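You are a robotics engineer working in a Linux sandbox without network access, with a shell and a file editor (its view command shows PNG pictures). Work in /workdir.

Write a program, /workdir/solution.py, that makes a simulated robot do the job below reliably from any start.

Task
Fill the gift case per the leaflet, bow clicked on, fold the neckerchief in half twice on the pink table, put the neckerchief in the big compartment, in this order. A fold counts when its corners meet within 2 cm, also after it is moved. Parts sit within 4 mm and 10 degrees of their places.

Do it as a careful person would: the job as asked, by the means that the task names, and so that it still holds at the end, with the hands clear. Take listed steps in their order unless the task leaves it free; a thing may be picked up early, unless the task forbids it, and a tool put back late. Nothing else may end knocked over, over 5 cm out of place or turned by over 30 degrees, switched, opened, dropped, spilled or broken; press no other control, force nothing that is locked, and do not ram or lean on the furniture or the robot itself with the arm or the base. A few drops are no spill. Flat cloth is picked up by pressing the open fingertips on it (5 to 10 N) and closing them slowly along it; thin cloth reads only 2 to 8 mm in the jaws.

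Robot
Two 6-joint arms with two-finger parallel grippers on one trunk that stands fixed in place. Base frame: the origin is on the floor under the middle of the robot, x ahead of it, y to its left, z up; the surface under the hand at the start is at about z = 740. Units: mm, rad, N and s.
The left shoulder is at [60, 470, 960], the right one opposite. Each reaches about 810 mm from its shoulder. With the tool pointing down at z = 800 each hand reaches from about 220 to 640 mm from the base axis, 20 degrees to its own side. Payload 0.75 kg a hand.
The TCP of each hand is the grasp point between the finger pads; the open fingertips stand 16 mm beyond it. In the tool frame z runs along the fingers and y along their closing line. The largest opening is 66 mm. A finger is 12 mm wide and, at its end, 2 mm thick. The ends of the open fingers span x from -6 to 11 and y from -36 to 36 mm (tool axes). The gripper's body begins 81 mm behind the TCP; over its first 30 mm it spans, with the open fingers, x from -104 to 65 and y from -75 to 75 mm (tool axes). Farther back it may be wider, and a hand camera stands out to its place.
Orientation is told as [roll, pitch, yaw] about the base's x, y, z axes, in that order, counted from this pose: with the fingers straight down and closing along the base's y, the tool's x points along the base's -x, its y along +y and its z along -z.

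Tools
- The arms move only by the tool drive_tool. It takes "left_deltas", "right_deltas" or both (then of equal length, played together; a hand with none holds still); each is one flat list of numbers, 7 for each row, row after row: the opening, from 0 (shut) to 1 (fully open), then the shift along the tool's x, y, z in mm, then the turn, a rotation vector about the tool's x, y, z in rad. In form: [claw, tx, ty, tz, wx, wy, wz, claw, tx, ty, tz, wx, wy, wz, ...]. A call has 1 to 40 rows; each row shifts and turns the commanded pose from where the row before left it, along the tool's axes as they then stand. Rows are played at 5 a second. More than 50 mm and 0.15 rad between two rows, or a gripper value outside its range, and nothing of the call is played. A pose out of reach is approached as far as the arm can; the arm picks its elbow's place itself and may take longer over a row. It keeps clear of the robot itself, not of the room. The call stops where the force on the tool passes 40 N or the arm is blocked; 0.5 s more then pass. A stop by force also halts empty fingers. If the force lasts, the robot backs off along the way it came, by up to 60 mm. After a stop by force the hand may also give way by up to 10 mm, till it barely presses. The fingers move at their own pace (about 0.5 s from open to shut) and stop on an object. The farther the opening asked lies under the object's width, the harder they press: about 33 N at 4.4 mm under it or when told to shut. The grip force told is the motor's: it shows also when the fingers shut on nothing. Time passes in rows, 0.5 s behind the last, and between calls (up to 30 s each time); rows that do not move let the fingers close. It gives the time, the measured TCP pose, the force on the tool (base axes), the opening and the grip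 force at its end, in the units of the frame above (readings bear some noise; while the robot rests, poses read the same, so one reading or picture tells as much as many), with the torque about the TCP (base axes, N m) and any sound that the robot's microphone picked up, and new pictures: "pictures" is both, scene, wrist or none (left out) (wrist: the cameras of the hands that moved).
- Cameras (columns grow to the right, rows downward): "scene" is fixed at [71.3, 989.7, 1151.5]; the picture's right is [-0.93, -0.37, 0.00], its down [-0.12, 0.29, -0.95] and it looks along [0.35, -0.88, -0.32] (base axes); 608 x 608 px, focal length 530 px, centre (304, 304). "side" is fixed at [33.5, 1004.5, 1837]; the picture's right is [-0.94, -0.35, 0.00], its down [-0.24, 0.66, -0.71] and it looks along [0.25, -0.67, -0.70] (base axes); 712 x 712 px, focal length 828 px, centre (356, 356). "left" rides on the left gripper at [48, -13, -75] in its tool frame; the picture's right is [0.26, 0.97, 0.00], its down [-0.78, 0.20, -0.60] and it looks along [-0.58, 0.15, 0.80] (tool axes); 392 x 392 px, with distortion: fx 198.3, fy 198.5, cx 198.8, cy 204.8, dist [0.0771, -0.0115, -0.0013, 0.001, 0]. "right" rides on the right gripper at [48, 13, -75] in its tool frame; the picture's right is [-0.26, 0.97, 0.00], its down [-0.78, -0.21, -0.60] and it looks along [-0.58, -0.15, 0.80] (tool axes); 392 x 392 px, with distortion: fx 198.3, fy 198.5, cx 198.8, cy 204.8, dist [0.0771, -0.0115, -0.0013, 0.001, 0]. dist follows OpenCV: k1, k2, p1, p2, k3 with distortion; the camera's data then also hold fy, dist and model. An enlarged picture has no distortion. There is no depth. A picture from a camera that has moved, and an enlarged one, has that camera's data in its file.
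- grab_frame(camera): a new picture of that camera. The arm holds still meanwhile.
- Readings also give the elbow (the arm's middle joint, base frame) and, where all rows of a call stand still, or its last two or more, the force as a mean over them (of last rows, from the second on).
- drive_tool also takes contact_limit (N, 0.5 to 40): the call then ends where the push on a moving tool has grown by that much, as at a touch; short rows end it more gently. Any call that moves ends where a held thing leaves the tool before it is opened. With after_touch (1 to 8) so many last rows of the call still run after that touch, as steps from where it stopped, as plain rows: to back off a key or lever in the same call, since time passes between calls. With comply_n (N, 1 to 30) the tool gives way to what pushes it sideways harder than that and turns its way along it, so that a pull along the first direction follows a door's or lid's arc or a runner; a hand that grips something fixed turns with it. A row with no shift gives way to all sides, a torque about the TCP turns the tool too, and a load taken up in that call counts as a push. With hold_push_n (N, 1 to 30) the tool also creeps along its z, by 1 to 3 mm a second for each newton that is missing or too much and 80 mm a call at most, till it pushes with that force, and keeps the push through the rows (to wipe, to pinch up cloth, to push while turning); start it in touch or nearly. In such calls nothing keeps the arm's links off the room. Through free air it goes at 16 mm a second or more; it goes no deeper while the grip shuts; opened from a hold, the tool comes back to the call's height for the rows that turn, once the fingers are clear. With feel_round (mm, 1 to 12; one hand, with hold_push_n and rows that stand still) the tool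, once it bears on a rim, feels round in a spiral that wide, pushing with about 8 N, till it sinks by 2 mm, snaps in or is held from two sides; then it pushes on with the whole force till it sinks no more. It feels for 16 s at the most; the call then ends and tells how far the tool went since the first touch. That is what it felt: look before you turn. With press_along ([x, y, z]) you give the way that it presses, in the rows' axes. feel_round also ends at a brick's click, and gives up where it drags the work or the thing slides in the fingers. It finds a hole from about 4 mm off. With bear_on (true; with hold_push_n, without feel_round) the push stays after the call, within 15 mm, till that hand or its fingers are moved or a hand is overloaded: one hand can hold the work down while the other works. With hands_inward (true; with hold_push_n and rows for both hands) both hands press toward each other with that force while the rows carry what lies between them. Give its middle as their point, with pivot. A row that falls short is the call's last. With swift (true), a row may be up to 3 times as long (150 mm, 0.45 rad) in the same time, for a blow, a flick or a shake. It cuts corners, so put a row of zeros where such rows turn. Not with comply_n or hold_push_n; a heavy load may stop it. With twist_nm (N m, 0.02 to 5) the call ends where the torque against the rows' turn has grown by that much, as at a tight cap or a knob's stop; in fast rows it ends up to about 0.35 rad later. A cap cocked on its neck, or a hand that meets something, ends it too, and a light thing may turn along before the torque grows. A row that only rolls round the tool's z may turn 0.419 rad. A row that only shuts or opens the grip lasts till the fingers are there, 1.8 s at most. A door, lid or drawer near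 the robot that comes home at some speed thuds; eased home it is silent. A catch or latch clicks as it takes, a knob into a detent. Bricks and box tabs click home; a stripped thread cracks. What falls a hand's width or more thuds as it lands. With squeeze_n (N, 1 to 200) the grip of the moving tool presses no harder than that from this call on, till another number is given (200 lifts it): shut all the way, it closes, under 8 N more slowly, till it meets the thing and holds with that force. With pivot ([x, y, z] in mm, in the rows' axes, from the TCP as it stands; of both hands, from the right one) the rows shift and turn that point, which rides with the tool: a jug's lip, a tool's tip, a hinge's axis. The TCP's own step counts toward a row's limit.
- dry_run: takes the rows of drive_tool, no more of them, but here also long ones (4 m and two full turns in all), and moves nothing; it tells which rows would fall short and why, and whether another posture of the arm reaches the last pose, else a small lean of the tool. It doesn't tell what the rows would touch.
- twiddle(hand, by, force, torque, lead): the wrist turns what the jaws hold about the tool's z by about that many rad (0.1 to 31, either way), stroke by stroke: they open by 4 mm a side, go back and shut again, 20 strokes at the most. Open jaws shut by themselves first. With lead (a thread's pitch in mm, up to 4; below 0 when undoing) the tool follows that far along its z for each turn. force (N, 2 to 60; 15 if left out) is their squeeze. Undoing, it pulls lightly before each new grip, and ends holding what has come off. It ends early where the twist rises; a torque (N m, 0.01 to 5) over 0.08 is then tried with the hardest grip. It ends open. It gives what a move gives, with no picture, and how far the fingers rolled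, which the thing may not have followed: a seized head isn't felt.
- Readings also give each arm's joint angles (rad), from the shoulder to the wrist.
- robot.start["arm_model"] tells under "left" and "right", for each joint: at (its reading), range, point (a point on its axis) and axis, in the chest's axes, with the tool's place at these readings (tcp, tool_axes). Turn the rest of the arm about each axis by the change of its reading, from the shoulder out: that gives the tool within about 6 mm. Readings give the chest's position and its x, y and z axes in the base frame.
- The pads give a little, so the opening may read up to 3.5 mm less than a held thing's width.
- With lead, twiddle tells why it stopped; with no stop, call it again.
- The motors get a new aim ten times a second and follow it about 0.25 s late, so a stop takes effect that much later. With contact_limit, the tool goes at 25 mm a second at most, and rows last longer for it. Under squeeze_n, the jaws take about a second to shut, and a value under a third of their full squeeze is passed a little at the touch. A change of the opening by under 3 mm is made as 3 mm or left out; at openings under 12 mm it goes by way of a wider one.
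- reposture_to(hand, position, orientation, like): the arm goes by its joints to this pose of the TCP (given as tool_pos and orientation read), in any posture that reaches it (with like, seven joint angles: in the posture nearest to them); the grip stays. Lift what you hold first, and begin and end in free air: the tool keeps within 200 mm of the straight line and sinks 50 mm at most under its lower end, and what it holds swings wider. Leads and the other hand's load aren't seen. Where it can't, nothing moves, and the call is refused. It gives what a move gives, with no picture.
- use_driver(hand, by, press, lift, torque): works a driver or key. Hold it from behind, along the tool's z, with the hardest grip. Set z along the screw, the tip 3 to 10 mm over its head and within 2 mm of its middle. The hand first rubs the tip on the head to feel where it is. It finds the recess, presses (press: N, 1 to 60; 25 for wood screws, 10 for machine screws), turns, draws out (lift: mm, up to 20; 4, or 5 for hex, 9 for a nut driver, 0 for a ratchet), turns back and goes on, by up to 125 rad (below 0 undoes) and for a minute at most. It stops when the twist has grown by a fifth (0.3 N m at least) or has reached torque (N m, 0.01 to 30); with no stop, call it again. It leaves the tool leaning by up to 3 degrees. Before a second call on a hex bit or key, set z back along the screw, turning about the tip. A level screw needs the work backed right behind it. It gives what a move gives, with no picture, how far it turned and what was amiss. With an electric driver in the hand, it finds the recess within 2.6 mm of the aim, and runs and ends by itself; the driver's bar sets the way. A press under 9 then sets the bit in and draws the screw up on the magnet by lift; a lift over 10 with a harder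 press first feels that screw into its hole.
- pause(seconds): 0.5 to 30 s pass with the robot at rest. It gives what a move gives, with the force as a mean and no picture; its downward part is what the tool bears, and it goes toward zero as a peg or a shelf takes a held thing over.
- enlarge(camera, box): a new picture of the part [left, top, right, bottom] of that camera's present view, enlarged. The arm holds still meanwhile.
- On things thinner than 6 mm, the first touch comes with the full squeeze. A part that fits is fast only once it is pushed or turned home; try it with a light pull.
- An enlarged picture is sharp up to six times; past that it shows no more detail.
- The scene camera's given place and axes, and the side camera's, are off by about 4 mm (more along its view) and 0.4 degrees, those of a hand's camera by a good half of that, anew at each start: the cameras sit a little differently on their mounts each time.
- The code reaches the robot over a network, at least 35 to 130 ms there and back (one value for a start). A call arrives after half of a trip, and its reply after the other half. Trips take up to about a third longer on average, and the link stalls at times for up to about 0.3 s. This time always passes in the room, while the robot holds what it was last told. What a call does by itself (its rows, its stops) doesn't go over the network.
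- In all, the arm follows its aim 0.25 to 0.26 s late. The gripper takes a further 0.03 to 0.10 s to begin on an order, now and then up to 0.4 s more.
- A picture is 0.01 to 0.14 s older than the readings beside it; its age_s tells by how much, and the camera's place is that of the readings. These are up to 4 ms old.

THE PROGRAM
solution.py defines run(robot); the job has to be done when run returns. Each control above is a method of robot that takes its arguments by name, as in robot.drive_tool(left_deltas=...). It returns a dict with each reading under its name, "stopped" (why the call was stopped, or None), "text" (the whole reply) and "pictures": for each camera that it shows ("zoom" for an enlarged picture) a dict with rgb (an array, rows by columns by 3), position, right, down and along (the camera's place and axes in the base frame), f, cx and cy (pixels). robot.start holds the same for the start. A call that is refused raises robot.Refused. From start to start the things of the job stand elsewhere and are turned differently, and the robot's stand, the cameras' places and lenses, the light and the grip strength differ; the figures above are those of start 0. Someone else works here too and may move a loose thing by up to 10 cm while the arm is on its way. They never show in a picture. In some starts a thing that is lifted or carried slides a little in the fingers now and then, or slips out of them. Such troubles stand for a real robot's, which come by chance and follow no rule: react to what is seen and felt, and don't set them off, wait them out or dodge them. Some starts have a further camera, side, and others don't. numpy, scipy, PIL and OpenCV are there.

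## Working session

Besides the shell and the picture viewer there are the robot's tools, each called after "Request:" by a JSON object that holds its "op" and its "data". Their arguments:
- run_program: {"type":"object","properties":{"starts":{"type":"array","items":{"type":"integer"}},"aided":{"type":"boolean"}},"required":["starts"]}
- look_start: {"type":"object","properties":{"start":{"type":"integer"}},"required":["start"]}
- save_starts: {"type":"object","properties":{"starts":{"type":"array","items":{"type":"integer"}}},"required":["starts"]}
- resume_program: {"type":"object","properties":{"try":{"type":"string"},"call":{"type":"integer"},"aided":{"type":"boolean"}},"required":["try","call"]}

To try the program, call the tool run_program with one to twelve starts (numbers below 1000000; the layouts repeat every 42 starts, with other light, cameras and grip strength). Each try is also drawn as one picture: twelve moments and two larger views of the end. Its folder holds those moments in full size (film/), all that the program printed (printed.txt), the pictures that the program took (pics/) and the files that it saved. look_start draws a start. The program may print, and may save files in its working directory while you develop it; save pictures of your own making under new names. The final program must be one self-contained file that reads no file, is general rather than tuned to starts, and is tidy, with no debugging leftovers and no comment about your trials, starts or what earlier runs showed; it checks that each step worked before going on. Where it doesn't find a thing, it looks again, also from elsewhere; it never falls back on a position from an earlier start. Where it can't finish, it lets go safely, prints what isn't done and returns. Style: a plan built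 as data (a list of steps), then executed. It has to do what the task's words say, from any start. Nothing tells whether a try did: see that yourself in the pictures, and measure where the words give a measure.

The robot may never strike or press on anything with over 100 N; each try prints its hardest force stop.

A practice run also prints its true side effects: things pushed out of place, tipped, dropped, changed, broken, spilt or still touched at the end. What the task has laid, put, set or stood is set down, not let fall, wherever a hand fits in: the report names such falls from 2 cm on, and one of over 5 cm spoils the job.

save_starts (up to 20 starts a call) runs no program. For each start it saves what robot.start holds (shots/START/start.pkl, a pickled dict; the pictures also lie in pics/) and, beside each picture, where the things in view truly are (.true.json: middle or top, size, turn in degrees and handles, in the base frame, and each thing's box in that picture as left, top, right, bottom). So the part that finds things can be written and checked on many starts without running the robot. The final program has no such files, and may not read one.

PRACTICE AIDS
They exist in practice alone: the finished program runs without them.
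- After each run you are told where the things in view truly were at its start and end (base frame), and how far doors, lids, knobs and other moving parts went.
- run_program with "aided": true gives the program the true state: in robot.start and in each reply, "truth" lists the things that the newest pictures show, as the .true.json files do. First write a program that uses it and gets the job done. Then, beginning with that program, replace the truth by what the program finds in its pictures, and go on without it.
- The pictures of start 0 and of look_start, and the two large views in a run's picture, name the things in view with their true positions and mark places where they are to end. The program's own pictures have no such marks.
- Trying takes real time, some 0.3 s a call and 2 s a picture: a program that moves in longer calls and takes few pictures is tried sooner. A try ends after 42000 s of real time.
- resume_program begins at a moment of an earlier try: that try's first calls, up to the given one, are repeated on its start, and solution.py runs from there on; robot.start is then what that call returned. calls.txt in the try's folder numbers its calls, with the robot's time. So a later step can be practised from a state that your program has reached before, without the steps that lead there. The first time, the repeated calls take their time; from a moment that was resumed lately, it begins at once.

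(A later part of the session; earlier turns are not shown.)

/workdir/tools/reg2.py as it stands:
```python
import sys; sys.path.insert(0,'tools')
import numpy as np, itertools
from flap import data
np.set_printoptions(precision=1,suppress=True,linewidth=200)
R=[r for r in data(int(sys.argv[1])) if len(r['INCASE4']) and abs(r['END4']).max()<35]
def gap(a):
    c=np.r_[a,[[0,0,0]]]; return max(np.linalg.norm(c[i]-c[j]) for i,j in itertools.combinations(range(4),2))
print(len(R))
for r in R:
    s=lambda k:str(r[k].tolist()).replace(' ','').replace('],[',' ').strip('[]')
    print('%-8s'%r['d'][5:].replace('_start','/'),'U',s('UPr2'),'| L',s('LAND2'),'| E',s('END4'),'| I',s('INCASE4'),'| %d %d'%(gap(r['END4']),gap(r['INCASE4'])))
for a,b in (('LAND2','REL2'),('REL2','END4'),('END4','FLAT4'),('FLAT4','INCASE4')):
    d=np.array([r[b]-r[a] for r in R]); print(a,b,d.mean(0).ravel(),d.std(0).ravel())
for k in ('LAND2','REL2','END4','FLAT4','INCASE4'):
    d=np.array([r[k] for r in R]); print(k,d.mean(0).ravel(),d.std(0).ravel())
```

```bash
cd /workdir && cat src/sc_folding.py
```

```text
# ---------------------------------------------------------------------------------------------
# Folding the cloth and putting it away
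# ---------------------------------------------------------------------------------------------

class Fold:
    """Both hands take the near edge, so far in from its ends, and lay it on the far edge.

    They land off that by (x, y), since the pleats between the fingers unroll when they are let go.
    A hem of two layers stays curled: its open end is tipped forward as it lands, and then smoothed out.
    """

    def __init__(self, layers, opening, insets, landing):
        self.layers, self.opening, self.insets, self.landing, self.curls = layers, opening, insets, landing, layers > 1


def edge_hand(arm, lean):
    """In the cloth's frame: the hand that closes along x, with its camera on the left, leaning to its own side."""
    return on_top(hand_at((0, 0, 0), -QUARTER, arm.sign * lean))


def first_in_reach(pinches, others=()):
    """The first of the pinches that is in reach and keeps clear of the hands at the others."""
    hands = [arm_points(other.arm, other.above(0)) for other in others]
    for pinch in pinches:
        if pinch.arm.leeway(pinch.above(30)) > 0.1 and pinch.arm.leeway(pinch.stroke(0)) > -0.07 and all(
                ARM_SHAPES[5].distances(apply(inv(pinch.above(height)), points)).min() > 24
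                for points in hands for height in (0, 25)):
            return pinch
    raise Trouble("the neckerchief is out of reach")


def edge_pinches(fold, corners):
    """The least leaning pinches at the two corners, the right one first."""
    pinches = {}
    for arm in sorted(corners, key=lambda arm: arm.sign):
        edge = corners[arm] @ frame((0, -arm.sign * fold.insets[arm.side], 0))
        options = (Pinch(arm, edge, edge_hand(arm, lean), fold.opening, fold.layers) for lean in LEANS)
        pinches[arm] = first_in_reach(options, pinches.values())
    return pinches


def near_corners(world, pose):
    return {arm: pose @ frame(world.cloth.shape.high * (-1, arm.sign, 0)) for arm in world.arms.values()}


def take_near_edge(world, fold):
    """Each hand measures its corner of the near edge from close by and pinches it."""
    corners = near_corners(world, world.cloth.pose())
    for arm, pinch in edge_pinches(fold, corners).items():
        arm.grip = fold.opening
        travel(world, arm, lean_into_reach(arm, frame((0, 30 * min(arm.sign, 0), 0)) @ pinch.above(50)))
        corners[arm] = find_corner(world, arm, corners[arm], (-1, arm.sign))
        near(world, "CORNER " + arm.side, corners[arm])  # DEV
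    pinches = edge_pinches(fold, corners)
    pick_up(list(pinches.values()))
    held(world, "HELD", world.cloth.pose(), pinches)  # DEV
    return pinches


class Hem:
    """The edge that both hands hold.  Its way is told from the place where it is to land."""

    def __init__(self, world, fold, pinches):
        right, left = (pinch.spot() for pinch in pinches.values())
        self.world, self.fold = world, fold
        self.place, self.half = between(left, right, 2)[0], norm((left - right)[:3, 3]) / 2
        self.hands = {arm: pinch.hand for arm, pinch in pinches.items()}
        self.reach, self.tipped = self.half + fold.insets["right"], False

    def pose(self, arm, x, y, z):
        """The hand at its end of the hem, turned a little if it has to keep clear of the case."""
        room = Room(self.world, arm, [self.world.cloth], alone=True)
        spot = self.place @ frame((x, y + arm.sign * (self.half + 1), z))
        hand = on_top(frame(turn=(0, 0.7 * (self.tipped and arm.side == "right"), 0)) @ self.hands[arm])
        poses = [spot @ yawed(turn) @ hand for turn in (0, 0.08, -0.08, 0.16, -0.16, 0.3, -0.3)]
        return best_of(poses, lambda pose: room.arm_gap(lean_into_reach(arm, pose)), 15)

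    def go(self, x, y, z, step=10.0, learn=0.0):
        (carry_cloth if z > 30 else carry)({arm: self.pose(arm, x, y, z) for arm in self.hands}, step, learn)

    def far_corners(self, behind):
        """Where the hands' cameras see the far corners.  One that is covered is taken to lie under the landing place."""
        for arm in self.hands:
            corner = self.place @ frame((0, arm.sign * self.reach, 0))
            with contextlib.suppress(Trouble):
                corner = find_corner(self.world, arm, corner, (1, arm.sign), behind)
            yield corner

    def aim(self, behind):
        """Follows the far corners, which creep along while the cloth is lifted."""
        right, left = self.far_corners(behind)
        turn = np.clip(heading((inv(right) @ left)[:, 3]) - QUARTER, -0.2, 0.2)
        self.place = right @ yawed(turn) @ frame((0, self.reach, 0))
        near(self.world, "SEEN left", left), near(self.world, "SEEN right", right)  # DEV

    def land(self):
        """From high up, lays the lower half out and the upper on it; tells whether the far edge has stayed put."""
        x, y = self.fold.landing
        for behind, height in ((60, 174), (90, 168)):
            self.aim(behind)
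            self.go(-177, 0, height)
        self.go(x - 101, 0, 135)
        self.go(x - 51, y, 100, 8, 0.7)
        self.aim(25)
        self.tipped = self.fold.curls
        self.go(x - 16, y, 54, 8, 0.7)
        self.go(x - 2, y, 24, 6, 0.7)
        checkpoint(self.world, "over%d" % self.fold.layers, self)  # DEV
        self.go(x, y, 2.5 + 1.2 * self.fold.layers)
        hem_result(self.world, "LAND", self)  # DEV
        self.tipped = False
        ahead = [(inv(self.place) @ corner)[0, 3] for corner in self.far_corners(45)]
        note("COVER%d" % self.fold.layers, ints(ahead), true(self.world) is not None and ints(apply(inv(self.place), DEV["corners"])[:, 0]))  # DEV
        return max(ahead) < 14


def lay_over(world, hem):
    """Lifts the hem high, so that the far edge creeps into reach, and lays it on that edge."""
    aside = np.clip(apply(inv(hem.place), world.case.pose()[:3, 3] + (20, -166, 0))[1] - hem.half, -40, 40)
    for height in (50, 120, 210):
        hem.go(0, aside * (height > 50), height)
    hem.place = hem.place @ frame((130, aside, 0))
    for tries_left in (2, 1, 0):
        if hem.land() or not tries_left:
            break
        note("RETRY landing")  # DEV
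        for x, height in ((-40, 54), (-130, 150), (-130, 210)):
            hem.go(x, 0, height)
    release(hem.hands, 7)
    hem_result(world, "REL", hem)  # DEV
    world.cloth.layers *= 2
    world.cloth.put(None, hem.place @ frame((-80, 0, 0), (0, 0, 0 if hem.fold.curls else QUARTER)), np.zeros(6))
    if hem.fold.curls:
        smooth(world, world.arms["right"], hem.place @ frame((*hem.fold.landing, 0)) @ frame((-23, -hem.half - 7, 0)))
        hem_result(world, "END", hem)  # DEV


def beside_case(world, x, y, gap):
    """A place on the table, moved sideways as far as the gap to the case's middle and the table's edge demand."""
    return x, np.clip(y, *(world.case.pose()[1, 3] - gap - (185, 0))), TABLE_Z


def room_behind(world, fold, pose):
    """How much nearer to the robot's stand the hands could come when they pinch the cloth at that pose."""
    hands = []
    for arm, pinch in edge_pinches(fold, near_corners(world, pose)).items():
        hand = pinch.stroke(pinch.opening)
        hands += [hand, link_frames(arm.side, arm.tool.readings_at(hand))[-1]]
    return min(STAND.distances(apply(hand, ARM_POINTS[5])).min() for hand in hands) - 12


def folding_place(world, fold):
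    """Where the near left corner is to lie: turned to the left arm and well out, as far as the leaflet allows."""
    def room(corner):
        pose = corner @ frame(world.cloth.shape.high * (1, -1, 0))
        behind = room_behind(world, fold, pose)
        return behind > 5, min(room_round(world, frame((-20, 0, 0)) @ pose, 32) - 20, behind)

    return max((frame(beside_case(world, 286 - 2.5 * k, -145, 211), (0, 0, max(0.22 - 0.02 * k, 0.03))) for k in range(16)),
               key=room)


def fold_cloth(world, fold):
    cloth, arm = world.cloth, world.arms["right"]
    if cloth.layers == fold.layers:
        note("PLACE", folding_place(world, fold)[:2, 3])  # DEV
        lay_ready(world, arm, folding_place(world, fold), (-1, 1), lambda: room_behind(world, fold, cloth.pose()) > 0)
        lay_over(world, Hem(world, fold, take_near_edge(world, fold)))
    look_at_cloth(world, arm)
    checkpoint(world, "fold%d" % fold.layers)  # DEV


def swing_round(world):
    """Draws the far end of the strip round, so that it can be turned without meeting the case."""
    slide(world, world.arms["right"], frame(beside_case(world, world.cloth.pose()[0, 3] + 35, -270, 336)), (120, -15, 0))


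def compartment(world):
    """The frame at the middle of the big compartment's floor whose x points to the folding place."""
    return world.case.pose() @ frame((28, 0, FLOOR), (0, 0, -QUARTER))


def stow_cloth(world):
    """Takes the packet by its last crease and draws it over the wall, so low that it stays flat."""
    cloth, middle, right = world.cloth, compartment(world), world.arms["right"]
    arm = right if distance(right, middle) < 692 else world.arms["left"]
    lay_ready(world, right, middle @ frame((157, 0, -FLOOR)), (-1, 0))
    result(world, "FLAT", cloth.pose())  # DEV
    checkpoint(world, "ready")  # DEV
    crease = cloth.pose() @ frame((-cloth.shape.high[0], 0, 0))
    pinch = first_in_reach(Pinch(arm, crease, on_top(hand_at((0, 0, 0), QUARTER, lean)), 34, 3, 0.7) for lean in LEANS)
    make_way(world, arm)
    arm.grip = pinch.opening
    travel(world, arm, lean_into_reach(arm, pinch.above(60)))
    pick_up([pinch])
    carry_cloth({arm: middle @ frame((135, 0, 56)) @ pinch.hand}, 8)
    for x, z in ((75, 52), (20, 39), (max(-42, distance(arm, middle) - 716), 10)):
        carry({arm: middle @ on_top(hand_at((x, 0, 0), QUARTER), z)}, 8)
        note("GAP", filled(world, arm))  # DEV
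    release([arm], 16)
    cloth.put(None, middle, np.zeros(6))
    result(world, "INCASE", middle)  # DEV


def centre_cloth(world):
    """Sees to it that the packet lies on the compartment's floor, clear of the walls."""
    middle = compartment(world)
    arm = nearer_arm(world, middle)
    points = apply(inv(middle), silhouette(world, list(views_of_cloth(world, arm)), middle[2, 3])[0]) * (1, 1, 0)
    inside = points[abs(points).max(1) < 90]
    if len(inside) < 1500:
        raise Trouble("it does not lie in the compartment")
    miss = (points.min(0) + points.max(0)) / 2
    note("INSIDE", points.min(0), points.max(0), len(inside))  # DEV
    if norm(miss) > 24 or len(inside) < 3200:
        world.cloth.put(None, middle @ frame(miss), np.zeros(6))
        slide(world, arm, middle, inside.mean(0) - miss)
        result(world, "SLID", middle)  # DEV
        raise Trouble("it lay against a wall")
```

```bash
cd /workdir && cat src/sa_sight.py src/sb_cloth.py
```

```text
# ---------------------------------------------------------------------------------------------
# Seeing the cloth.  In its frame the next crease runs along y and an open edge lies at -y.
# ---------------------------------------------------------------------------------------------

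def closed(mask, size=11):
    disc = cv2.getStructuringElement(cv2.MORPH_ELLIPSE, (size, size))
    return cv2.morphologyEx(np.uint8(mask), cv2.MORPH_CLOSE, disc) > 0


def silhouette(world, views, level):
    """The points at that level which all views take for cloth, and those of them on its rim."""
    steps, centre = np.arange(-320, 321, 2.0), world.cloth.pose()[:3, 3]
    grid = np.stack(np.meshgrid(centre[0] + steps, centre[1] + steps, [level + 2]), -1)[:, :, 0]
    seen = free = np.zeros(grid.shape[:2], bool)
    for view in views:
        at = np.float32(view.project(grid))
        depth = np.minimum(cast(view, view.arms + world.scene(world.cloth)[1:], view.grid(130))[0], 1e4)
        depth = sample(cv2.erode(np.float32(depth.reshape(130, 130)), np.ones((3, 3))), at / view.size * 130 - 0.5)
        hidden = ~view.shows(at, 2) | (depth < 0.95 * norm(grid - view.pose[:3, 3], axis=2))
        red, blue, _ = np.moveaxis(sample(view.tints, at), -1, 0)
        purple = (blue > 0.17) & (abs(red - 0.4) < 0.24) & ~hidden
        seen, free = seen | closed(purple), free | ~closed(purple | hidden)
    _, labels, stats, _ = cv2.connectedComponentsWithStats(cv2.morphologyEx(np.uint8(seen & ~free), cv2.MORPH_OPEN, None))
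    mask = closed((labels > 0) & (stats[labels, cv2.CC_STAT_AREA] > 250), 61)
    draw_silhouette(views, grid, mask, free)  # DEV
    return grid[mask], grid[mask > cv2.erode(np.uint8(mask), None)]


def edge_of(rim, axis, sign, span):
    """The line through the rim's points on one side, within a span along it: (slope, offset)."""
    rim = rim[(rim[:, 1 - axis] > span[0]) & (rim[:, 1 - axis] < span[1]) & (sign * rim[:, axis] > 0)]
    if len(rim) < 6:
        raise Trouble("an edge of the neckerchief is hidden")
    along, out = rim[:, 1 - axis], rim[:, axis]
    edge = 0, np.median(out)
    for scale in (12, 6, 4, 4):
        edge = np.polyfit(along, out, 1, w=1 / (1 + ((out - np.polyval(edge, along)) / scale) ** 2))
    return edge


def outline_cloth(world, views):
    """Fits a rectangle to the folded cloth, by its open edge and the corners at that."""
    cloth, (area, rim) = world.cloth, silhouette(world, views, TABLE_Z)
    if len(area) < 1500:
        raise Trouble("the neckerchief is not to be seen")
    centre, size, angle = cv2.minAreaRect(np.float32(area[:, :2]))
    poses = [frame((*centre, TABLE_Z), (0, 0, np.radians(angle) + k * QUARTER)) for k in range(4)
             if size[k % 2] > 0.65 * size[1 - k % 2]]
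    pose = max(poses, key=lambda option: option[:3, 0] @ cloth.pose()[:3, 0])
    x, y, _ = apply(inv(pose), area).max(0)
    pose = pose @ yawed(np.clip(edge_of(apply(inv(pose), rim), 1, -1, (22 - x, x - 22))[0], -0.2, 0.2))
    own = apply(inv(pose), rim)
    span, spot = ((14 - y, 0.3 * y), 25 - y) if cloth.layers == 2 else ((-30, 45), 0)
    xs = [np.polyval(edge_of(own, 0, sign, span), spot) for sign in (-1, 1)]
    ys = [edge_of(own, 1, sign, (-45, 45))[1] for sign in (-1, 1)]
    cloth.put(None, pose @ frame((np.mean(xs), np.mean(ys), 0)), np.zeros(6))
    cloth.shape = sheet(np.ptp(xs), np.ptp(ys))
    note("OUTLINE", cloth.pose()[:2, 3], np.degrees(heading(cloth.pose()[:, 0])), 2 * cloth.shape.high[:2], np.array(size))  # DEV
    shares = np.ptp([xs, ys], axis=1) / (680 / cloth.layers, 170)
    if shares.min() < 0.65 or shares.max() > 1.15:
        raise Trouble("the neckerchief does not lie folded in half")


def find_spread_cloth(world, arm):
    """Measures the cloth while it still lies spread out; its x is taken to point away from the robot."""
    cloth, arm.grip = world.cloth, FULL_OPENING
    make_way(world, arm)
    if cloth in world.things:
        travel(world, arm, within_reach(arm, hand_at(cloth.pose()[:3, 3] + (-40, 0, 190), 0)))
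    views = world.pictures(arm, around(cloth, 30))
    if cloth not in world.things or not world.track(cloth, views, on_table(2, 0.01)):
        views = look_round(world, arm) + [world.picture(name) for name in world.fixed_cameras]
        candidates = TableMap(views, world.scene(cloth)[2:]).find(CLOTH, ["purple"], np.eye(4), spins(15, QUARTER))
        if not world.identify(cloth, views, candidates, on_table(8, 0.08)):
            raise Trouble("the neckerchief is not to be seen")
    if len(silhouette(world, views, TABLE_Z - 1)[0]) < 0.62 * 170 ** 2:
        raise Trouble("the neckerchief does not lie spread out")
    cloth.put(None, max((cloth.pose() @ yawed(angle) for angle in spins(4)), key=lambda pose: pose[0, 0]), on_table(2, 0.01))


def views_of_cloth(world, arm):
    """Pictures of the folded cloth from above both of its sides."""
    make_way(world, arm)
    arm.grip = FULL_OPENING
    lookouts = [[world.cloth.pose() @ hand_at((0, way * y, 200), way * QUARTER, -0.25) for y in (-40, 80)]
                for way in (1, -1)]
    for pose in min(lookouts, key=lambda poses: sum(strain(arm, pose, 0) for pose in poses)):
        travel(world, arm, within_reach(arm, pose))
        yield world.picture(arm.side)


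def look_at_cloth(world, arm):
    if world.cloth.layers == 1:
        find_spread_cloth(world, arm)
    else:
        outline_cloth(world, list(views_of_cloth(world, arm)))


def find_corner(world, arm, guess, way, behind=45):
    """The frame guess, shifted to the cloth's corner that points the given way (signs of x and y)."""
    own = apply(inv(guess), silhouette(world, [world.picture(arm.side)], TABLE_Z - 1)[0])[:, :2] * way
    own = own[((own > (-behind, -120)) & (own < 60)).all(1)]
    if len(own) < 40:
        raise Trouble("a corner of the neckerchief is not to be seen")
    own = own[norm(own - own[own.sum(1).argmax()], axis=1) < 28]
    return guess @ frame((*(np.percentile(own, 98, axis=0) + 1) * way, 0))




# ---------------------------------------------------------------------------------------------
# Sliding, pinching and carrying the cloth
# ---------------------------------------------------------------------------------------------

LEANS = np.arange(0, 0.9, 0.01)


def on_top(pose, height=0.0, opening=20.0):
    """The tool pose with its lowest fingertip at that height."""
    return raised(pose, height - apply(pose, finger_points(opening))[:, 2].min())


def press_on(arm, pose, force, thickness, level=TABLE_Z):
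    """Sets the fingertips on cloth of that thickness; the touch tells how high the hand truly is."""
    arm.settle(raised(pose, 6), 1.5)
    arm.move(raised(pose, thickness - 1.2), step=3)
    arm.push(-force * UP)
    arm.tool.feel_height(arm.tip(), (on_top(arm.pose(), level + thickness, arm.grip) - arm.pose())[2, 3])
    note("touch", arm.side, (arm.pose() - pose)[:3, 3], turn_of(inv(pose) @ arm.pose()) * 1e3, arm.force)  # DEV


def room_round(world, pose, enough):
    """How far the cloth at that pose would be from the other things."""
    edges = apply(raised(pose, 2), surface_points(world.cloth.shape, 10))
    return min([enough] + [shape.distances(apply(inv(place), edges)).min() for shape, place in world.scene(world.cloth)[2:]])


def sliding_way(world, goal):
    """The cloth's poses on its way to the goal; it first backs off from what it would be pushed against."""
    start = world.cloth.pose()
    turns = [frame((-back, 0, 0)) @ start for back in (0, 20, 40, 60)]
    turn = best_of(turns, lambda turn: min(room_round(world, pose, 4) for pose in between(goal, turn, 8)), 4)
    return [start] + line(start, turn, 6) + line(turn, goal, 6, 0.04)


def slide(world, arm, goal, spot=(0, 0, 0)):
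    """Moves the cloth over what it lies on, with the open fingertips pressed on a spot of it."""
    way, room = sliding_way(world, goal), Room(world, arm, [world.cloth], alone=True)

    def cost(hand):
        poses = [pose @ hand for pose in way[::6] + [goal]]
        effort = sum(strain(arm, pose, 30) for pose in poses)
        return effort if effort < np.inf and min(map(room.arm_gap, poses)) > 10 else np.inf

    hand = min((on_top(hand_at(spot, yaw, lean)) for yaw in spins(8) for lean in (0, 0.3, -0.3, 0.6, -0.6)), key=cost)
    if cost(hand) == np.inf:
        raise Trouble("the neckerchief is out of reach")
    make_way(world, arm)
    arm.grip = FULL_OPENING
    travel(world, arm, within_reach(arm, raised(way[0] @ hand, 50)))
    press_on(arm, way[0] @ hand, 2, 0.7, goal[2, 3])
    arm.push(-2 * UP, [pose @ hand for pose in way[1:]])
    arm.move(within_reach(arm, raised(arm.pose(), 60)), step=12)
    world.cloth.put(None, goal, on_table(6, 0.08))


def smooth(world, arm, spot, tilt=0.013):
    """One fingertip holds the cloth down at the spot; the other, a little higher, strokes it out along the spot's x."""
    hand, openings = frame(turn=(0, -tilt, 0)) @ hand_at((0, 0, 0), -QUARTER), np.linspace(7, 64, 15)
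    path = [spot @ frame((opening / 2, 0, tilt * opening / 2)) @ hand for opening in openings]
    make_way(world, arm)
    arm.grip = openings[0]
    travel(world, arm, raised(path[0], 40))
    press_on(arm, path[0], 3, 2, spot[2, 3])
    arm.push(-3 * UP, path, openings)
    arm.move(raised(arm.pose(), 60))


def lay_ready(world, arm, goal, point, will_do=lambda: True):
    """Slides the cloth till a point of it, given in half lengths and widths, lies at the goal."""
    cloth = world.cloth
    for _ in range(5):
        look_at_cloth(world, arm)
        offset = frame(cloth.shape.high * (*point, 0))
        miss = inv(goal) @ cloth.pose() @ offset
        note("STAGE", miss[:2, 3], np.degrees(turn_of(miss)[2]))  # DEV
        if norm(miss[:2, 3]) < 10 and abs(turn_of(miss)[2]) < 0.08 and will_do():
            return
        slide(world, arm, goal @ inv(offset) @ yawed(-0.12 * turn_of(miss)[2]))  # it turns less than the hand
    raise Trouble("the neckerchief does not come to lie right")


def lean_into_reach(arm, pose):
    """The pose, leaned about its fingertips towards or away from the shoulder as little as it takes."""
    tip = apply(pose, FINGERTIP)
    axis = unit(np.cross(tip - SHOULDERS[arm.side], UP))
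    leans = sorted(np.r_[LEANS, -LEANS[1:25]], key=abs)
    return best_of((frame(tip, axis * lean) @ frame(-tip) @ pose for lean in leans), arm.leeway, 0.07)


def carry(goals, step=10.0, learn=0.0):
    """Takes the hands to their goals together, the fingertips in straight lines."""
    for _ in range(3):
        count, paths = max(len(line(arm.pose(), goal, step)) for arm, goal in goals.items()), {}
        for arm, goal in goals.items():
            tips = between(arm.pose() @ frame(FINGERTIP), goal @ frame(FINGERTIP), count)
            paths[arm] = [arm.tool.readings_at(lean_into_reach(arm, tip @ frame(-FINGERTIP))) for tip in tips]
        try:
            return drive(paths, {}, learn)
        except Slipped:
            note("CARRY STOP", [arm.tool.opening for arm in goals])  # DEV
            continue
    raise Trouble("the cloth keeps slipping")


def carry_cloth(goals, step=10.0, learn=0.0):
    """Jaws that hold the cloth may creep shut as their pads give; those that lose it snap shut."""
    before = {arm: arm.tool.opening for arm in goals}
    carry(goals, step, learn)
    if any(arm.tool.opening < min(opening - 1, 0.2) for arm, opening in before.items()):
        raise Trouble("the neckerchief has slipped out")


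class Pinch:
    """A hold on an edge of the cloth, at a frame whose x points inwards.  The hand is given in that frame."""
    OUTSIDE = 7

    def __init__(self, arm, edge, hand, opening, layers, creep=0.5):
        self.arm, self.edge, self.hand, self.opening, self.layers, self.creep = arm, edge, hand, opening, layers, creep
        self.force = 12 + 10 * norm(hand[:2, 2]) * (layers == 1)  # leaning fingers ride over one layer more easily

    def spot(self, opening=0.0):
        """Where the middle between the fingers is while they close."""
        return self.edge @ frame((self.opening / 2 - self.OUTSIDE + self.creep * (self.opening - opening) / 2, 0, 0))

    def stroke(self, opening):
        """The hand tilts as it closes, so that the outer finger stays on the table and sweeps up all layers."""
        width = max(opening, 8)
        tilt = min((1 + 0.5 * self.layers - 0.7 * width / self.opening) / width, 0.17)
        return on_top(self.spot(width) @ frame(turn=(0, -tilt, 0)) @ self.hand, TABLE_Z + 0.2, width)

    def above(self, height):
        return raised(self.spot(self.opening) @ self.hand, height)

    def pin(self):
        """Shifts the push to the inner finger, so that the cloth stays put under it."""
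        pose = self.spot(self.opening) @ frame(turn=(0, 0.005, 0)) @ self.hand
        self.arm.push(-self.force * UP, [on_top(pose, TABLE_Z + 1, self.opening)])


def holding(arm):
    return not arm.grip and arm.tool.opening > (0.15 if arm.squeeze > 1 else 1.3)


def gather(pinches):
    """Closes the fingers slowly along the table.  The robot may stop when the cloth slides past them: they go on."""
    for _ in range(4):
        opening = max(pinch.arm.tool.opening for pinch in pinches)
        openings, paths = np.r_[np.linspace(opening, 0, int(opening / 3) + 2)[1:], 0], {}
        for pinch in pinches:
            paths[pinch.arm] = [pinch.arm.bent(pinch.arm.tool.readings_at(pinch.stroke(gap)), -pinch.force * UP)
                                for gap in openings]
        with contextlib.suppress(Slipped):
            drive(paths, dict.fromkeys(paths, openings * (openings > 9)), squeeze_n=200)
            note("SHUT", [(arm.tool.opening, arm.squeeze) for arm in paths])  # DEV
            return play(dict.fromkeys(paths, [[0] * 7] * 4), squeeze_n=15)
    raise Trouble("the cloth keeps slipping")


def pick_up(pinches):
    """Pinches the cloth and lifts it a little.

    Of two layers the crease is taken first: that raises the loose edges, so that the other hand gets both.
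    """
    carry({pinch.arm: pinch.above(25) for pinch in pinches}, 15)
    for pinch in pinches:
        press_on(pinch.arm, pinch.stroke(pinch.opening), 12, 0.2)
    checkpoint(DEV["world"], "press%d" % pinches[0].layers, pinches)  # DEV
    in_turn = pinches[0].layers == 2
    if in_turn:
        pinches[0].pin()
    for group in [pinches[1:], pinches[:1]] if in_turn else [pinches]:
        gather(group)
        carry({pinch.arm: pinch.spot() @ frame((0, -3 * pinch.arm.sign, 28)) @ pinch.hand for pinch in group}, 5)
        held(DEV["world"], "UP" + group[0].arm.side[0], pinches[0].edge, [pinches[0].arm])  # DEV
        if not all(holding(pinch.arm) for pinch in group):
            release([pinch.arm for pinch in pinches], group[0].opening)
            raise Trouble("the fingers get no hold of the neckerchief")
    for pinch in pinches:
        if not pinch.arm.in_step:
            pinch.arm.resync()
    note("TEST", [pinch.arm.side[0] for pinch in pinches], [(pinch.arm.tool.opening, pinch.arm.squeeze) for pinch in pinches])  # DEV


def release(arms, opening):
    """Lets the pleats go without spreading them, and draws the fingers off along their length."""
    for arm in arms:
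        arm.grip = opening
    play({arm: [[opening / FULL_OPENING] + [0] * 6] * 2 for arm in arms})
    for length, step in ((25, 3), (85, 15)):
        carry({arm: arm.pose() @ frame((0, 0, -length)) for arm in arms}, step)


def put_cloth_down(world):
    """Lowers the hands that are shut on the cloth as far as there is room, and lets it go."""
    rooms = {arm: Room(world, arm, [world.cloth], alone=True) for arm in world.arms.values()
             if not arm.grip and not arm.held}

    def can_sink(arm, drop):
        pose = lean_into_reach(arm, raised(arm.pose(), -drop))
        return min(rooms[arm].gap(apply(pose, FINGER_POINTS)), rooms[arm].arm_gap(pose)) > 5

    if any(holding(arm) and arm.tool.opening < 8 for arm in rooms):
        drop = next(drop for drop in itertools.count(0, 5) if not all(can_sink(arm, drop + 5) for arm in rooms))
        carry({arm: raised(arm.pose(), -drop) for arm in rooms})
        release(rooms, 16)
```

```bash
cd /workdir && sed -n 568,700p runs/160_start180/out.txt | cut -c1-200 | grep -v "^[0-9]* settle" | grep -v "candidate"; grep -n -B6 -A12 "STOP" runs/160_start182/out.txt | cut -c1-170
```

```text
667 STEP first fold
667 CHECKPOINT step13 585
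667 PLACE [ 286.  -147.5]
674 STAGE [30.1  3.5] -18.66
682 touch right [ 1.2 -0.4  2.1] [-1.8 -5.7  0.5] [ 0.3  0.2 12.8]
689 STAGE [-3.8 -7.8] 1.53
694 CORNER right [[-1,0,0]]
701 CORNER left [[1,1,0]]
708 touch right [ 1.8 -1.1  1. ] [-7.1 -0.8 -0.1] [ 0.1  2.  16.9]
713 touch left [ 0.2 -0.6  0.3] [-2.5 -5.8 -0.9] [ 0.2 -0.2 16.1]
713 CHECKPOINT press1 615
716 SHUT [(1.4, 30.8), (1.8, 31.2)]
720 UPr1 [[-2,-5,11]]
720 TEST ['r', 'l'] [(1.4, 15.9), (1.8, 15.5)]
720 HELD1 [[-2,-5,11]] [[-1,19,1]]
727 SEEN left [[1,8,0]]
727 SEEN right [[0,-5,0]]
729 SEEN left [[6,8,0]]
729 SEEN right [[1,-3,0]]
736 SEEN left [[1,0,0]]
736 SEEN right [[0,-3,0]]
741 CHECKPOINT over1 641
742 COVER1 [1,1] [-11,-10,-2,1]
753 REL1 gap 20 xy 17 [[-6,4,8],[5,16,10]] [-1,-5] 18 0.48
765 OUTLINE [ 390.8 -261.7] 101.85 [333.  152.7] [158.4 346.9]
765 CHECKPOINT fold1 654
765 STEP swing the neckerchief round
765 CHECKPOINT step14 654
776 touch right [1.3 2.5 1.8] [ 0.5 -6.8 -3. ] [-1.9 -2.1  6.3]
788 STEP second fold
788 CHECKPOINT step15 661
791 PLACE [ 286.  -147.5]
797 OUTLINE [ 425. -283.] 3.52 [331.2 154.6] [345.9 160.6]
797 STAGE [-45.3 -60.2] -9.08
805 touch right [3.8 2.2 1.9] [ 3.5 -7.3 -6.1] [-1.  -0.1  6.8]
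818 OUTLINE [ 467.9 -186.4] 12.42 [328.4 154.2] [344.9 160.1]
818 STAGE [ 5.1 -0. ] -0.19
821 CORNER right [[10,-1,11],[-5,-1,0]]
828 CORNER left []
835 touch right [-0.6 -0.8  0.2] [-3.4  0.8  2.3] [ 1.4  1.3 13.7]
840 touch left [0.5 0.  0.3] [ 0.2  1.3 -4.9] [-2.   4.5 17.1]
840 CHECKPOINT press2 692
845 SHUT [(1.8, 30.6)]
848 UPl2 [[-3,-27,5],[-13,-24,2]]
852 SHUT [(1.8, 31.1)]
855 UPr2 [[-14,-17,6],[-4,-23,2]]
855 TEST ['r', 'l'] [(1.8, 15.7), (1.8, 15.7)]
855 HELD2 [[-14,-17,6],[-4,-23,2]] []
862 SEEN left []
862 SEEN right [[-3,10,8],[-10,-1,0]]
864 SEEN left []
864 SEEN right [[-1,11,8],[-10,-1,0]]
870 SEEN left []
870 SEEN right [[0,10,8],[-10,-2,0]]
875 CHECKPOINT over2 723
876 LAND2 gap 32 xy 32 [[9,12,9],[-14,-5,19],[-18,-4,12]] [-10,-3] 24 0.23
876 COVER2 [-5,-13] [-3,-26,-30,-11]
883 REL2 gap 30 xy 30 [[9,12,9],[-6,-4,17],[-15,-6,5]] [-10,-2] 24 0.23
896 touch right [ 2.3 -1.   2.2] [-4.4  1.  -2.6] [-2.2 -1.7  9.5]
902 END4 gap 28 xy 28 [[8,14,7],[0,8,9],[-14,-3,1]] [-12,-1] 24 0.23
910 OUTLINE [ 373.8 -180.4] 21.04 [149.5 155.6] [154.2 167.6]
910 CHECKPOINT fold2 744
910 STEP case back in its place
910 CHECKPOINT step16 744
910 STEP neckerchief into the big compartment
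910 CHECKPOINT step17 744
914 OUTLINE [ 374.3 -180.1] 20.80 [150.3 156. ] [154.7 168.8]
914 STAGE [ 110.6 -126.8] 109.15
922 touch right [1.3 0.3 1.8] [ 0.9 -2.9  6. ] [ 0.2  0.5 12.9]
944 OUTLINE [ 431.6 -167.9] -99.73 [149.8 155.5] [155.2 165.4]
944 STAGE [ 1.9 16.6] -11.38
958 touch right [1.6 1.3 1.8] [-2.3 -5.7 -2.4] [-0.2  0.7  8.8]
968 OUTLINE [ 432.7 -167.7] -87.80 [149.1 155.8] [154. 164.]
968 STAGE [0.7 2.1] 0.55
968 FLAT4 gap 31 xy 31 [[11,13,6],[2,6,7],[-15,-2,1]] [63,-76] 23 0.22
968 CHECKPOINT ready 771
981 touch right [-0.9 -1.2  0.2] [2.4 0.5 5.6] [-2.1 -2.  13.4]
981 CHECKPOINT press3 777
984 SHUT [(2.9, 6.6)]
988 UPr4 []
988 TEST ['r'] [(2.5, 16.8)]
992 GAP 30
995 GAP 30
998 GAP 26
1003 INCASE4 gap 24 xy 23 [[8,14,6],[0,6,8],[-8,-3,2]] [61,-58] 30 0.19
1003 STEP neckerchief clear of the walls
1003 CHECKPOINT step18 789
1018 INSIDE [-86.  -72.8   0. ] [64.9 85.7  0. ] 4969
real 1681.9349539279938 cpu 82.475358478
315-364 candidate gift case [399.6  59.8 740. ] -0.00 0.76
316-364 candidate rose water bottle [379.6 391.2 785. ] -0.00 0.78
317-364 ERR rose  [-0.9 -0.5  0. ] 0 MISSING []
318-367 settle 1 [1.3 0.3 0.4] [-2.8 -1.6 -1.1]
319-368 settle 0 [-0.1 -0.9  1. ] [-1.5  3.1 -2.9]
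320-368 gripped 23.90 21.80 [-1.2  0.3  1. ]
321:373 STOP ['stopped in row 6 (left hand): the held thing left the tool; the commanded pose is now the measured one']
322-rose water bottle: the arm was stopped
323-373 TROUBLE the arm was stopped
324-377 candidate gift case [399.5  59.7 740. ] -0.00 0.86
325-381 candidate gift case [399.4  59.7 740. ] -0.00 0.68
326-381 candidate gift case [399.4  59.7 740. ] -0.04 0.68
327-381 candidate gift case [399.4  59.7 740. ] -0.04 0.68
328-381 candidate gift case [399.4  59.7 740. ] -0.07 0.68
329-384 candidate gift case [399.5  59.7 740. ] -0.00 0.89
330-387 candidate gift case [399.5  59.8 740. ] -0.00 0.87
331-390 candidate gift case [399.5  59.8 740. ] -0.00 0.84
332-393 candidate gift case [399.5  59.7 740. ] -0.00 0.89
333-393 candidate rose water bottle [357.  328.6 785. ] 0.21 0.28
```

```bash
cd /workdir && cat tools/boot.py; python3 tools/boot.py 150; python3 tools/reg2.py 150 | tail -60
```

```text
import sys; sys.path.insert(0,'tools')
import numpy as np, itertools
from flap import data
R=[r for r in data(int(sys.argv[1])) if len(r['INCASE4']) and abs(r['END4']).max()<35 and len(r['FLAT4']) and (int(r['d'][5:8])>152 or len(r['UPl2']) and r['UPl2'][0,0]>-14)]
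X=np.array([[r[k]+np.outer([0,1,1],[*((-28,-8)-r['land']),0]) for k in ('END4','FLAT4','INCASE4')] for r in R],float)
print(len(X)); rng=np.random.default_rng(0)
F=X.reshape(len(X),-1); m=F.mean(0); C=np.cov(F.T); h=0.45
S=(m+np.sqrt(1-h*h)*(F[rng.integers(len(F),size=20000)]-m)+h*rng.multivariate_normal(0*m,C,20000)).reshape(-1,3,3,3)
def gaps(S,pairs):
    c=np.concatenate([S,0*S[:,:,:1]],2); return np.max([np.linalg.norm(c[:,:,i]-c[:,:,j],axis=-1) for i,j in pairs],0)
for name,pairs in (('all',list(itertools.combinations(range(4),2))),('side',[(0,1),(1,2),(2,3),(3,0)])):
    print(name)
    for y in (-11,-9,-7,-5):
        out=[]
        for x in range(-33,-21,2):
            g=gaps(S+np.outer([0,1,1],[x+28,y+8,0]),pairs)
            out.append('%d: %4.1f/%4.1f'%(x,100*(g[:,2]>20).mean(),100*((g[:,2]>20)|(g[:,:2].min(1)>20)).mean()))
        print(y,'  '.join(out))
np.set_printoptions(precision=2,suppress=True,linewidth=200)
I=X[:,2].reshape(len(X),-1); print(I.mean(0),I.std(0)); print(np.corrcoef(I[:,[0,1,3,4,6,7]].T))
for i,j in itertools.combinations(range(4),2):
    g=gaps(S+np.outer([0,1,1],[-2,0,0]),[(i,j)])[:,2]; print(i,j,(g>20).mean().round(3),g.mean().round(1))
32
all
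-11 -33: 11.1/19.3  -31:  9.2/14.5  -29:  8.2/11.8  -27:  8.6/11.6  -25: 10.5/13.8  -23: 13.8/17.6
-9 -33: 11.0/17.4  -31:  9.3/13.3  -29:  8.8/11.8  -27:  9.5/12.3  -25: 11.3/14.3  -23: 14.1/17.4
-7 -33: 12.8/18.1  -31: 11.3/15.0  -29: 10.8/13.9  -27: 11.5/14.5  -25: 13.1/16.2  -23: 16.2/19.7
-5 -33: 16.5/21.3  -31: 14.9/18.9  -29: 14.1/17.8  -27: 14.7/18.4  -25: 16.5/20.4  -23: 19.8/23.8
side
-11 -33:  6.1/11.9  -31:  5.1/ 9.0  -29:  4.6/ 7.4  -27:  5.1/ 7.6  -25:  6.7/ 9.2  -23:  9.1/12.1
-9 -33:  5.6/10.6  -31:  5.2/ 8.3  -29:  5.3/ 7.5  -27:  6.0/ 8.0  -25:  7.6/ 9.6  -23:  9.8/12.0
-7 -33:  6.4/11.2  -31:  6.3/ 9.2  -29:  6.6/ 8.7  -27:  7.5/ 9.4  -25:  9.2/10.9  -23: 11.9/13.8
-5 -33:  8.2/13.6  -31:  8.1/11.5  -29:  8.6/10.9  -27:  9.8/11.8  -25: 11.6/13.6  -23: 14.8/16.8
[1.47 0.03 2.28 3.25 3.03 3.69 1.34 0.06 6.12] [3.58 6.46 2.41 5.09 6.23 2.66 6.34 5.37 3.62]
[[ 1.    0.35  0.18 -0.02  0.    0.15]
 [ 0.35  1.   -0.1   0.29 -0.14  0.22]
 [ 0.18 -0.1   1.    0.17  0.41  0.06]
 [-0.02  0.29  0.17  1.    0.17  0.44]
 [ 0.   -0.14  0.41  0.17  1.    0.46]
 [ 0.15  0.22  0.06  0.44  0.46  1.  ]]
0 1 0.03 9.3
0 2 0.043 11.0
0 3 0.003 7.4
1 2 0.01 9.5
1 3 0.017 8.9
2 3 0.018 10.1
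34
150/0    U -4,-23,16 -4,-24,15 | L 3,3,6 -9,0,21 -12,-4,23 | E 3,1,2 0,-2,3 0,-2,8 | I 1,-2,1 -3,-6,2 0,-4,11 | 8 11
150/132  U -1,-7,22 -5,-25,12 | L -3,2,6 -8,15,29 -16,-3,24 | E -3,0,1 7,15,2 2,0,7 | I -1,-1,0 15,15,3 12,0,6 | 18 22
150/143  U -3,-20,17 -6,-23,12 | L 6,15,11 -12,5,24 -16,1,23 | E 8,12,5 2,5,1 8,3,4 | I 7,7,4 2,5,6 10,5,6 | 15 12
150/144  U -5,-23,17 -7,-25,14 | L -4,-6,10 -15,-3,22 -16,-10,20 | E -6,-11,0 -6,-3,3 -4,-7,4 | I -1,-13,0 0,-4,5 1,-9,11 | 12 14
150/149  U -4,-19,0 -1,-14,0 | L -3,-4,3 -26,1,13 -22,5,12 | E -4,-5,0 8,0,12 0,2,8 | I -4,-7,0 9,-5,12 5,0,8 | 17 17
150/150  U -1,-17,18 -2,-21,12 | L -1,7,3 -16,2,22 -19,0,20 | E -1,9,3 -2,-1,0 -8,1,7 | I -1,4,0 1,-1,6 -3,2,6 | 11 8
151/132  U -2,-15,13 -3,-26,10 | L -3,4,6 -20,4,21 -23,-6,20 | E -2,1,4 -8,3,3 -5,-3,5 | I -1,0,4 -7,4,2 0,-2,5 | 9 9
151/154  U -7,-24,16 -8,-26,9 | L 4,4,2 -20,10,23 -25,4,18 | E 2,2,3 12,9,1 10,9,9 | I 4,-1,1 11,9,0 11,9,12 | 16 18
151/155  U -2,-15,30 -4,-19,22 | L -7,-6,4 -3,4,33 -12,2,24 | E -7,-7,2 12,5,1 0,2,3 | I -5,-10,0 15,0,1 5,-3,2 | 22 22
151/157  U -3,-2,12 -5,-21,10 | L 6,5,1 -14,18,20 -17,-1,20 | E 5,6,1 1,14,2 -8,2,6 | I 5,3,1 2,10,2 -2,-1,4 | 15 11
151/35   U -3,-16,22 0,-20,1 | L -1,3,3 -10,6,26 -22,4,15 | E 0,3,2 8,2,1 -1,3,5 | I -2,0,2 3,1,2 3,6,1 | 9 7
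153/104  U -10,-21,13 -17,-15,3 | L -2,-2,9 -11,2,24 -30,3,17 | E -3,-3,5 -2,9,7 -18,0,10 | I -2,-2,8 -4,7,9 -18,-3,12 | 20 21
153/149  U -1,-20,18 -3,-23,10 | L 3,-1,7 -6,7,22 -12,5,21 | E 5,-2,4 5,1,5 2,1,6 | I 3,-2,1 5,1,1 6,4,2 | 7 7
153/153  U 0,-14,20 -2,-19,9 | L 2,0,3 -12,4,23 -18,2,19 | E 1,-2,1 0,2,1 -10,1,2 | I 3,-3,0 2,0,1 -11,-7,2 | 11 14
153/155  U -2,-11,21 -2,-22,13 | L -3,-2,2 -16,9,26 -19,1,23 | E -2,-2,0 -3,5,2 -14,-5,9 | I -2,-4,0 -1,5,2 -7,-3,5 | 17 10
153/25   U 3,-24,15 -1,-21,5 | L 5,4,13 -7,-1,18 -17,1,16 | E 8,7,5 1,-4,1 -4,3,5 | I 8,1,2 2,-10,2 -3,-3,5 | 13 12
153/63   U 2,-26,11 -5,-24,13 | L 0,10,0 -13,-1,18 -19,-1,23 | E 2,9,0 3,-6,2 -5,-1,5 | I 2,6,0 3,-5,5 0,0,6 | 15 12
155/162  U -3,-18,19 -5,-22,17 | L -1,-2,5 -14,7,26 -17,-4,26 | E -1,-2,2 3,8,2 3,0,6 | I -1,-4,1 3,7,1 6,1,8 | 10 11
155/165  U -1,-14,18 -2,-17,5 | L -1,4,10 -9,5,23 -16,1,17 | E 4,7,7 3,5,9 -7,4,8 | I 4,7,6 5,4,8 -1,5,7 | 11 10
155/171  U -2,-18,20 -3,-20,15 | L 3,1,5 -11,6,22 -11,6,24 | E 4,0,0 1,7,5 0,5,5 | I 5,-2,0 2,5,4 2,5,4 | 9 8
156/160  U -2,-14,23 -3,-21,13 | L -4,9,1 -10,7,24 -15,0,19 | E -4,9,1 4,6,2 -5,0,5 | I -4,7,1 6,4,1 -2,-4,4 | 11 11
156/172  U -17,-14,7 -3,-9,3 | L -4,-9,5 -20,-16,23 -25,-3,12 | E -3,-12,3 -6,-6,7 -16,-2,7 | I 3,-13,4 4,-8,9 -5,1,8 | 17 16
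156/173  U -10,-17,14 -11,-18,11 | L -1,9,5 -18,3,25 -21,1,25 | E 0,12,4 -5,17,4 -2,12,12 | I 1,11,4 -7,16,4 2,9,13 | 18 17
156/174  U -5,-19,19 -7,-23,15 | L 4,0,0 -10,5,24 -12,0,22 | E 5,1,0 7,13,4 5,10,9 | I 2,-4,1 7,8,4 9,7,6 | 15 13
157/175  U -1,-20,22 -1,-20,9 | L -6,12,14 -8,5,27 -16,3,19 | E -1,13,2 8,3,1 -4,2,5 | I -2,10,8 5,2,9 1,2,12 | 13 12
157/176  U -1,-14,14 -2,-21,8 | L 2,3,12 -10,5,22 -14,1,20 | E 4,3,0 2,4,1 -3,0,1 | I 3,2,1 -2,1,1 -2,-1,2 | 7 5
157/177  U -3,-14,22 -4,-20,0 | L 2,-3,6 -9,12,28 -21,6,12 | E 2,-1,7 10,16,3 1,9,7 | I 1,-4,6 12,15,2 5,8,5 | 19 22
157/179  U -6,-25,16 -5,-23,14 | L -1,7,14 -7,3,26 -13,-5,25 | E 2,2,6 8,10,5 0,-2,10 | I 3,0,4 8,2,6 -2,-12,8 | 15 17
160/180  U -14,-17,6 -4,-23,2 | L 9,12,9 -14,-5,19 -18,-4,12 | E 8,14,7 0,8,9 -14,-3,1 | I 8,14,6 0,6,8 -8,-3,2 | 28 23
160/181  U -12,-21,16 -13,-21,15 | L -4,-2,14 -7,0,28 -11,-3,31 | E 4,-2,3 10,3,2 2,-6,8 | I 3,-7,2 13,-1,2 7,-8,8 | 13 13
160/182  U -9,-22,14 -9,-22,16 | L -8,-5,2 -11,-2,25 -15,-11,25 | E -8,-4,1 -1,-4,1 -1,-6,4 | I -7,-8,0 0,-7,2 7,-8,1 | 9 14
160/183  U -3,-16,22 -4,-24,17 | L -1,1,1 -13,9,27 -19,-7,25 | E -1,1,1 0,6,5 -7,-7,12 | I -1,-1,0 1,2,5 -4,-9,11 | 16 14
160/184  U -4,-22,16 -6,-24,16 | L -1,-1,13 -11,7,22 -11,-6,19 | E -1,-7,6 -1,3,3 9,4,3 | I -2,-9,4 -2,0,3 11,5,2 | 15 19
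160/75   U -3,-21,17 -4,-22,11 | L 7,11,8 -7,3,25 -11,-1,21 | E 9,13,2 8,2,2 4,-2,4 | I 8,9,1 6,-2,1 6,-2,1 | 15 12
LAND2 REL2 [  0.7   0.1  -1.   11.6   0.  -15.2   7.9  -0.2  -8.6] [1.5 1.5 2.  4.6 2.8 7.6 4.7 1.9 5.7]
REL2 END4 [ 0.2 -0.7 -2.6  3.   0.6 -5.1  6.6  1.7 -5.5] [1.3 2.3 2.7 7.3 3.7 5.3 8.1 2.9 4.4]
END4 FLAT4 [ 0.2 -0.4 -0.  -0.1 -1.1  0.  -0.9 -1.1  0.2] [0.9 1.  0.8 1.3 1.4 0.7 1.4 1.6 1.5]
FLAT4 INCASE4 [ 0.1 -2.  -0.5  0.9 -1.1  0.5  4.7 -0.  -0.3] [1.8 1.4 1.8 3.  1.8 2.1 2.5 2.1 2.4]
LAND2 [ -0.1   2.4   6.3 -12.    4.   23.6 -17.1  -0.7  20.4] [4.1 5.8 4.3 4.8 5.9 3.6 4.6 4.3 4.4]
REL2 [ 0.6  2.6  5.3 -0.4  4.   8.4 -9.2 -0.9 11.7] [4.2 6.2 3.8 7.4 5.4 5.9 7.3 4.  4.8]
END4 [ 0.9  1.9  2.6  2.6  4.6  3.3 -2.6  0.8  6.2] [4.3 6.7 2.2 5.2 6.  2.7 6.7 4.6 2.7]
FLAT4 [ 1.   1.5  2.6  2.6  3.5  3.3 -3.5 -0.4  6.4] [4.5 6.6 2.3 5.5 6.1 2.5 6.7 4.8 3.1]
INCASE4 [ 1.1 -0.5  2.1  3.4  2.4  3.9  1.2 -0.4  6.1] [3.7 6.6 2.4 5.5 6.3 3.  6.5 5.4 3.6]
```

```bash
cd /workdir && sed -n 333,420p runs/160_start182/out.txt | cut -c1-170 | grep -v "gift case\|settle" | head -70
```

```text
393 candidate rose water bottle [357.  328.6 785. ] 0.21 0.28
393 candidate rose water bottle [364.3 354.4 785. ] 0.16 0.36
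393 candidate rose water bottle [363.2 358.6 759. ] 0.22 0.55
393 candidate rose water bottle [356.6 329.2 759. ] 0.22 0.95
393 candidate rose water bottle [333.9 359.4 759. ] 0.11 0.32
393 candidate rose water bottle [386.3 328.8 759. ] 0.11 0.18
393 candidate rose water bottle [356.6 329.5 759. ] 0.10 0.94
393 candidate rose water bottle [362.7 356.  759. ] 0.10 0.56
393 PLAN rose water bottle 2.77
393 take rose water bottle left [ -45.3   40.1   99.9   26.6   76.3 -132. ] 42.27
404 candidate rose water bottle [356.6 329.3 759. ] -0.00 0.88
404 ERR rose  [-1.4 -0.5  0. ] 0 MISSING []
408 gripped 23.90 22.10 [-0.3  1.2  2.3]
418 candidate rose water bottle [288.   81.4 844.7] -0.00 0.93
418 held [ 0.4 -0.3  0.6  0.8 -0.   0.3]
418 ERR rose  [-0.8 -1.2  0.7] 0 MISSING []
424 entered [ 0.6 -0.6 -0.4] [-0.8  0.3  0. ]
424 candidate rose water bottle [291.4  82.6 801.3] -0.00 0.87
424 held [ 0.3 -0.4  0.4  0.7 -0.4  0.4]
424 ERR rose  [-3.5 -1.1  1.3] 0 MISSING []
424 misfit [-1.8 -0.2 10.3] 0.23
428 down [ 0.9 -1.8  1.4] [ 3.3 -2.5  3.5] 
431 candidate rose water bottle [295.1  79.9 791.6] -0.00 0.93
431 SEATED rose  True [ 4.2 -2.8  0.6] 0.23 true [ 4.6 -2.2  0. ] yaw 85.0 tilt 0 case [395.0, 61.0] -89.0
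434 candidate rose water bottle [295.   79.8 791.5] -0.00 0.89
434 SEATED rose  True [ 4.3 -3.   0.5] 0.35 true [ 4.6 -2.2  0. ] yaw 85.0 tilt 0 case [395.0, 61.0] -89.0
rose water bottle: it does not sit right
436 TROUBLE it does not sit right
436 PLAN rose water bottle 0.46
436 take rose water bottle left [-59.   30.4  91.1  -0.2  58.4  15.2] 0.27
442 candidate rose water bottle [294.9  79.8 791.6] -0.00 0.93
442 ERR rose  [-0.4 -0.7  0.6] 0 MISSING []
446 gripped 23.70 21.60 [-0.2 -0.3  2.1]
450 candidate rose water bottle [290.8  86.2 840.8] -0.00 0.89
450 held [ 0.3 -0.2 -0.6  0.2 -0.2 -0.3]
450 ERR rose  [-0.6 -0.4  0.8] 0 MISSING []
456 entered [-0.6 -0.1  2.5] [0.5 0.6 0.1]
456 candidate rose water bottle [290.3  82.4 803.3] -0.00 0.91
456 held [ 0.3 -0.3 -0.7  0.2 -0.2 -0.3]
456 ERR rose  [-1.  -1.2  1.3] 0 MISSING []
456 misfit [-0.4 -0.3 12.3] 0.20
461 down [ 0.5 -1.7  1.2] [0.6 0.1 4.3] 
464 candidate rose water bottle [291.8  80.7 791.6] -0.00 0.92
464 SEATED rose  True [ 0.2 -2.   0.6] 0.48 true [ 1.7 -1.1  0. ] yaw 85.0 tilt 0 case [395.0, 61.0] -89.0
464 STEP greeting card
464 CHECKPOINT step10 381
464 PLAN greeting card 2.33
464 take greeting card left [-16.1  29.6 116.  -10.   68.6  -9.8] 35.00
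472 candidate greeting card [287.4 366.9 767. ] -0.00 0.95
472 ERR greet [-1.7  0.6  0. ] 0 MISSING []
477 gripped 0.90 22.30 [-2.6  0.9  1.9]
484 candidate greeting card [540.5   1.6 825.4] -0.00 0.85
```

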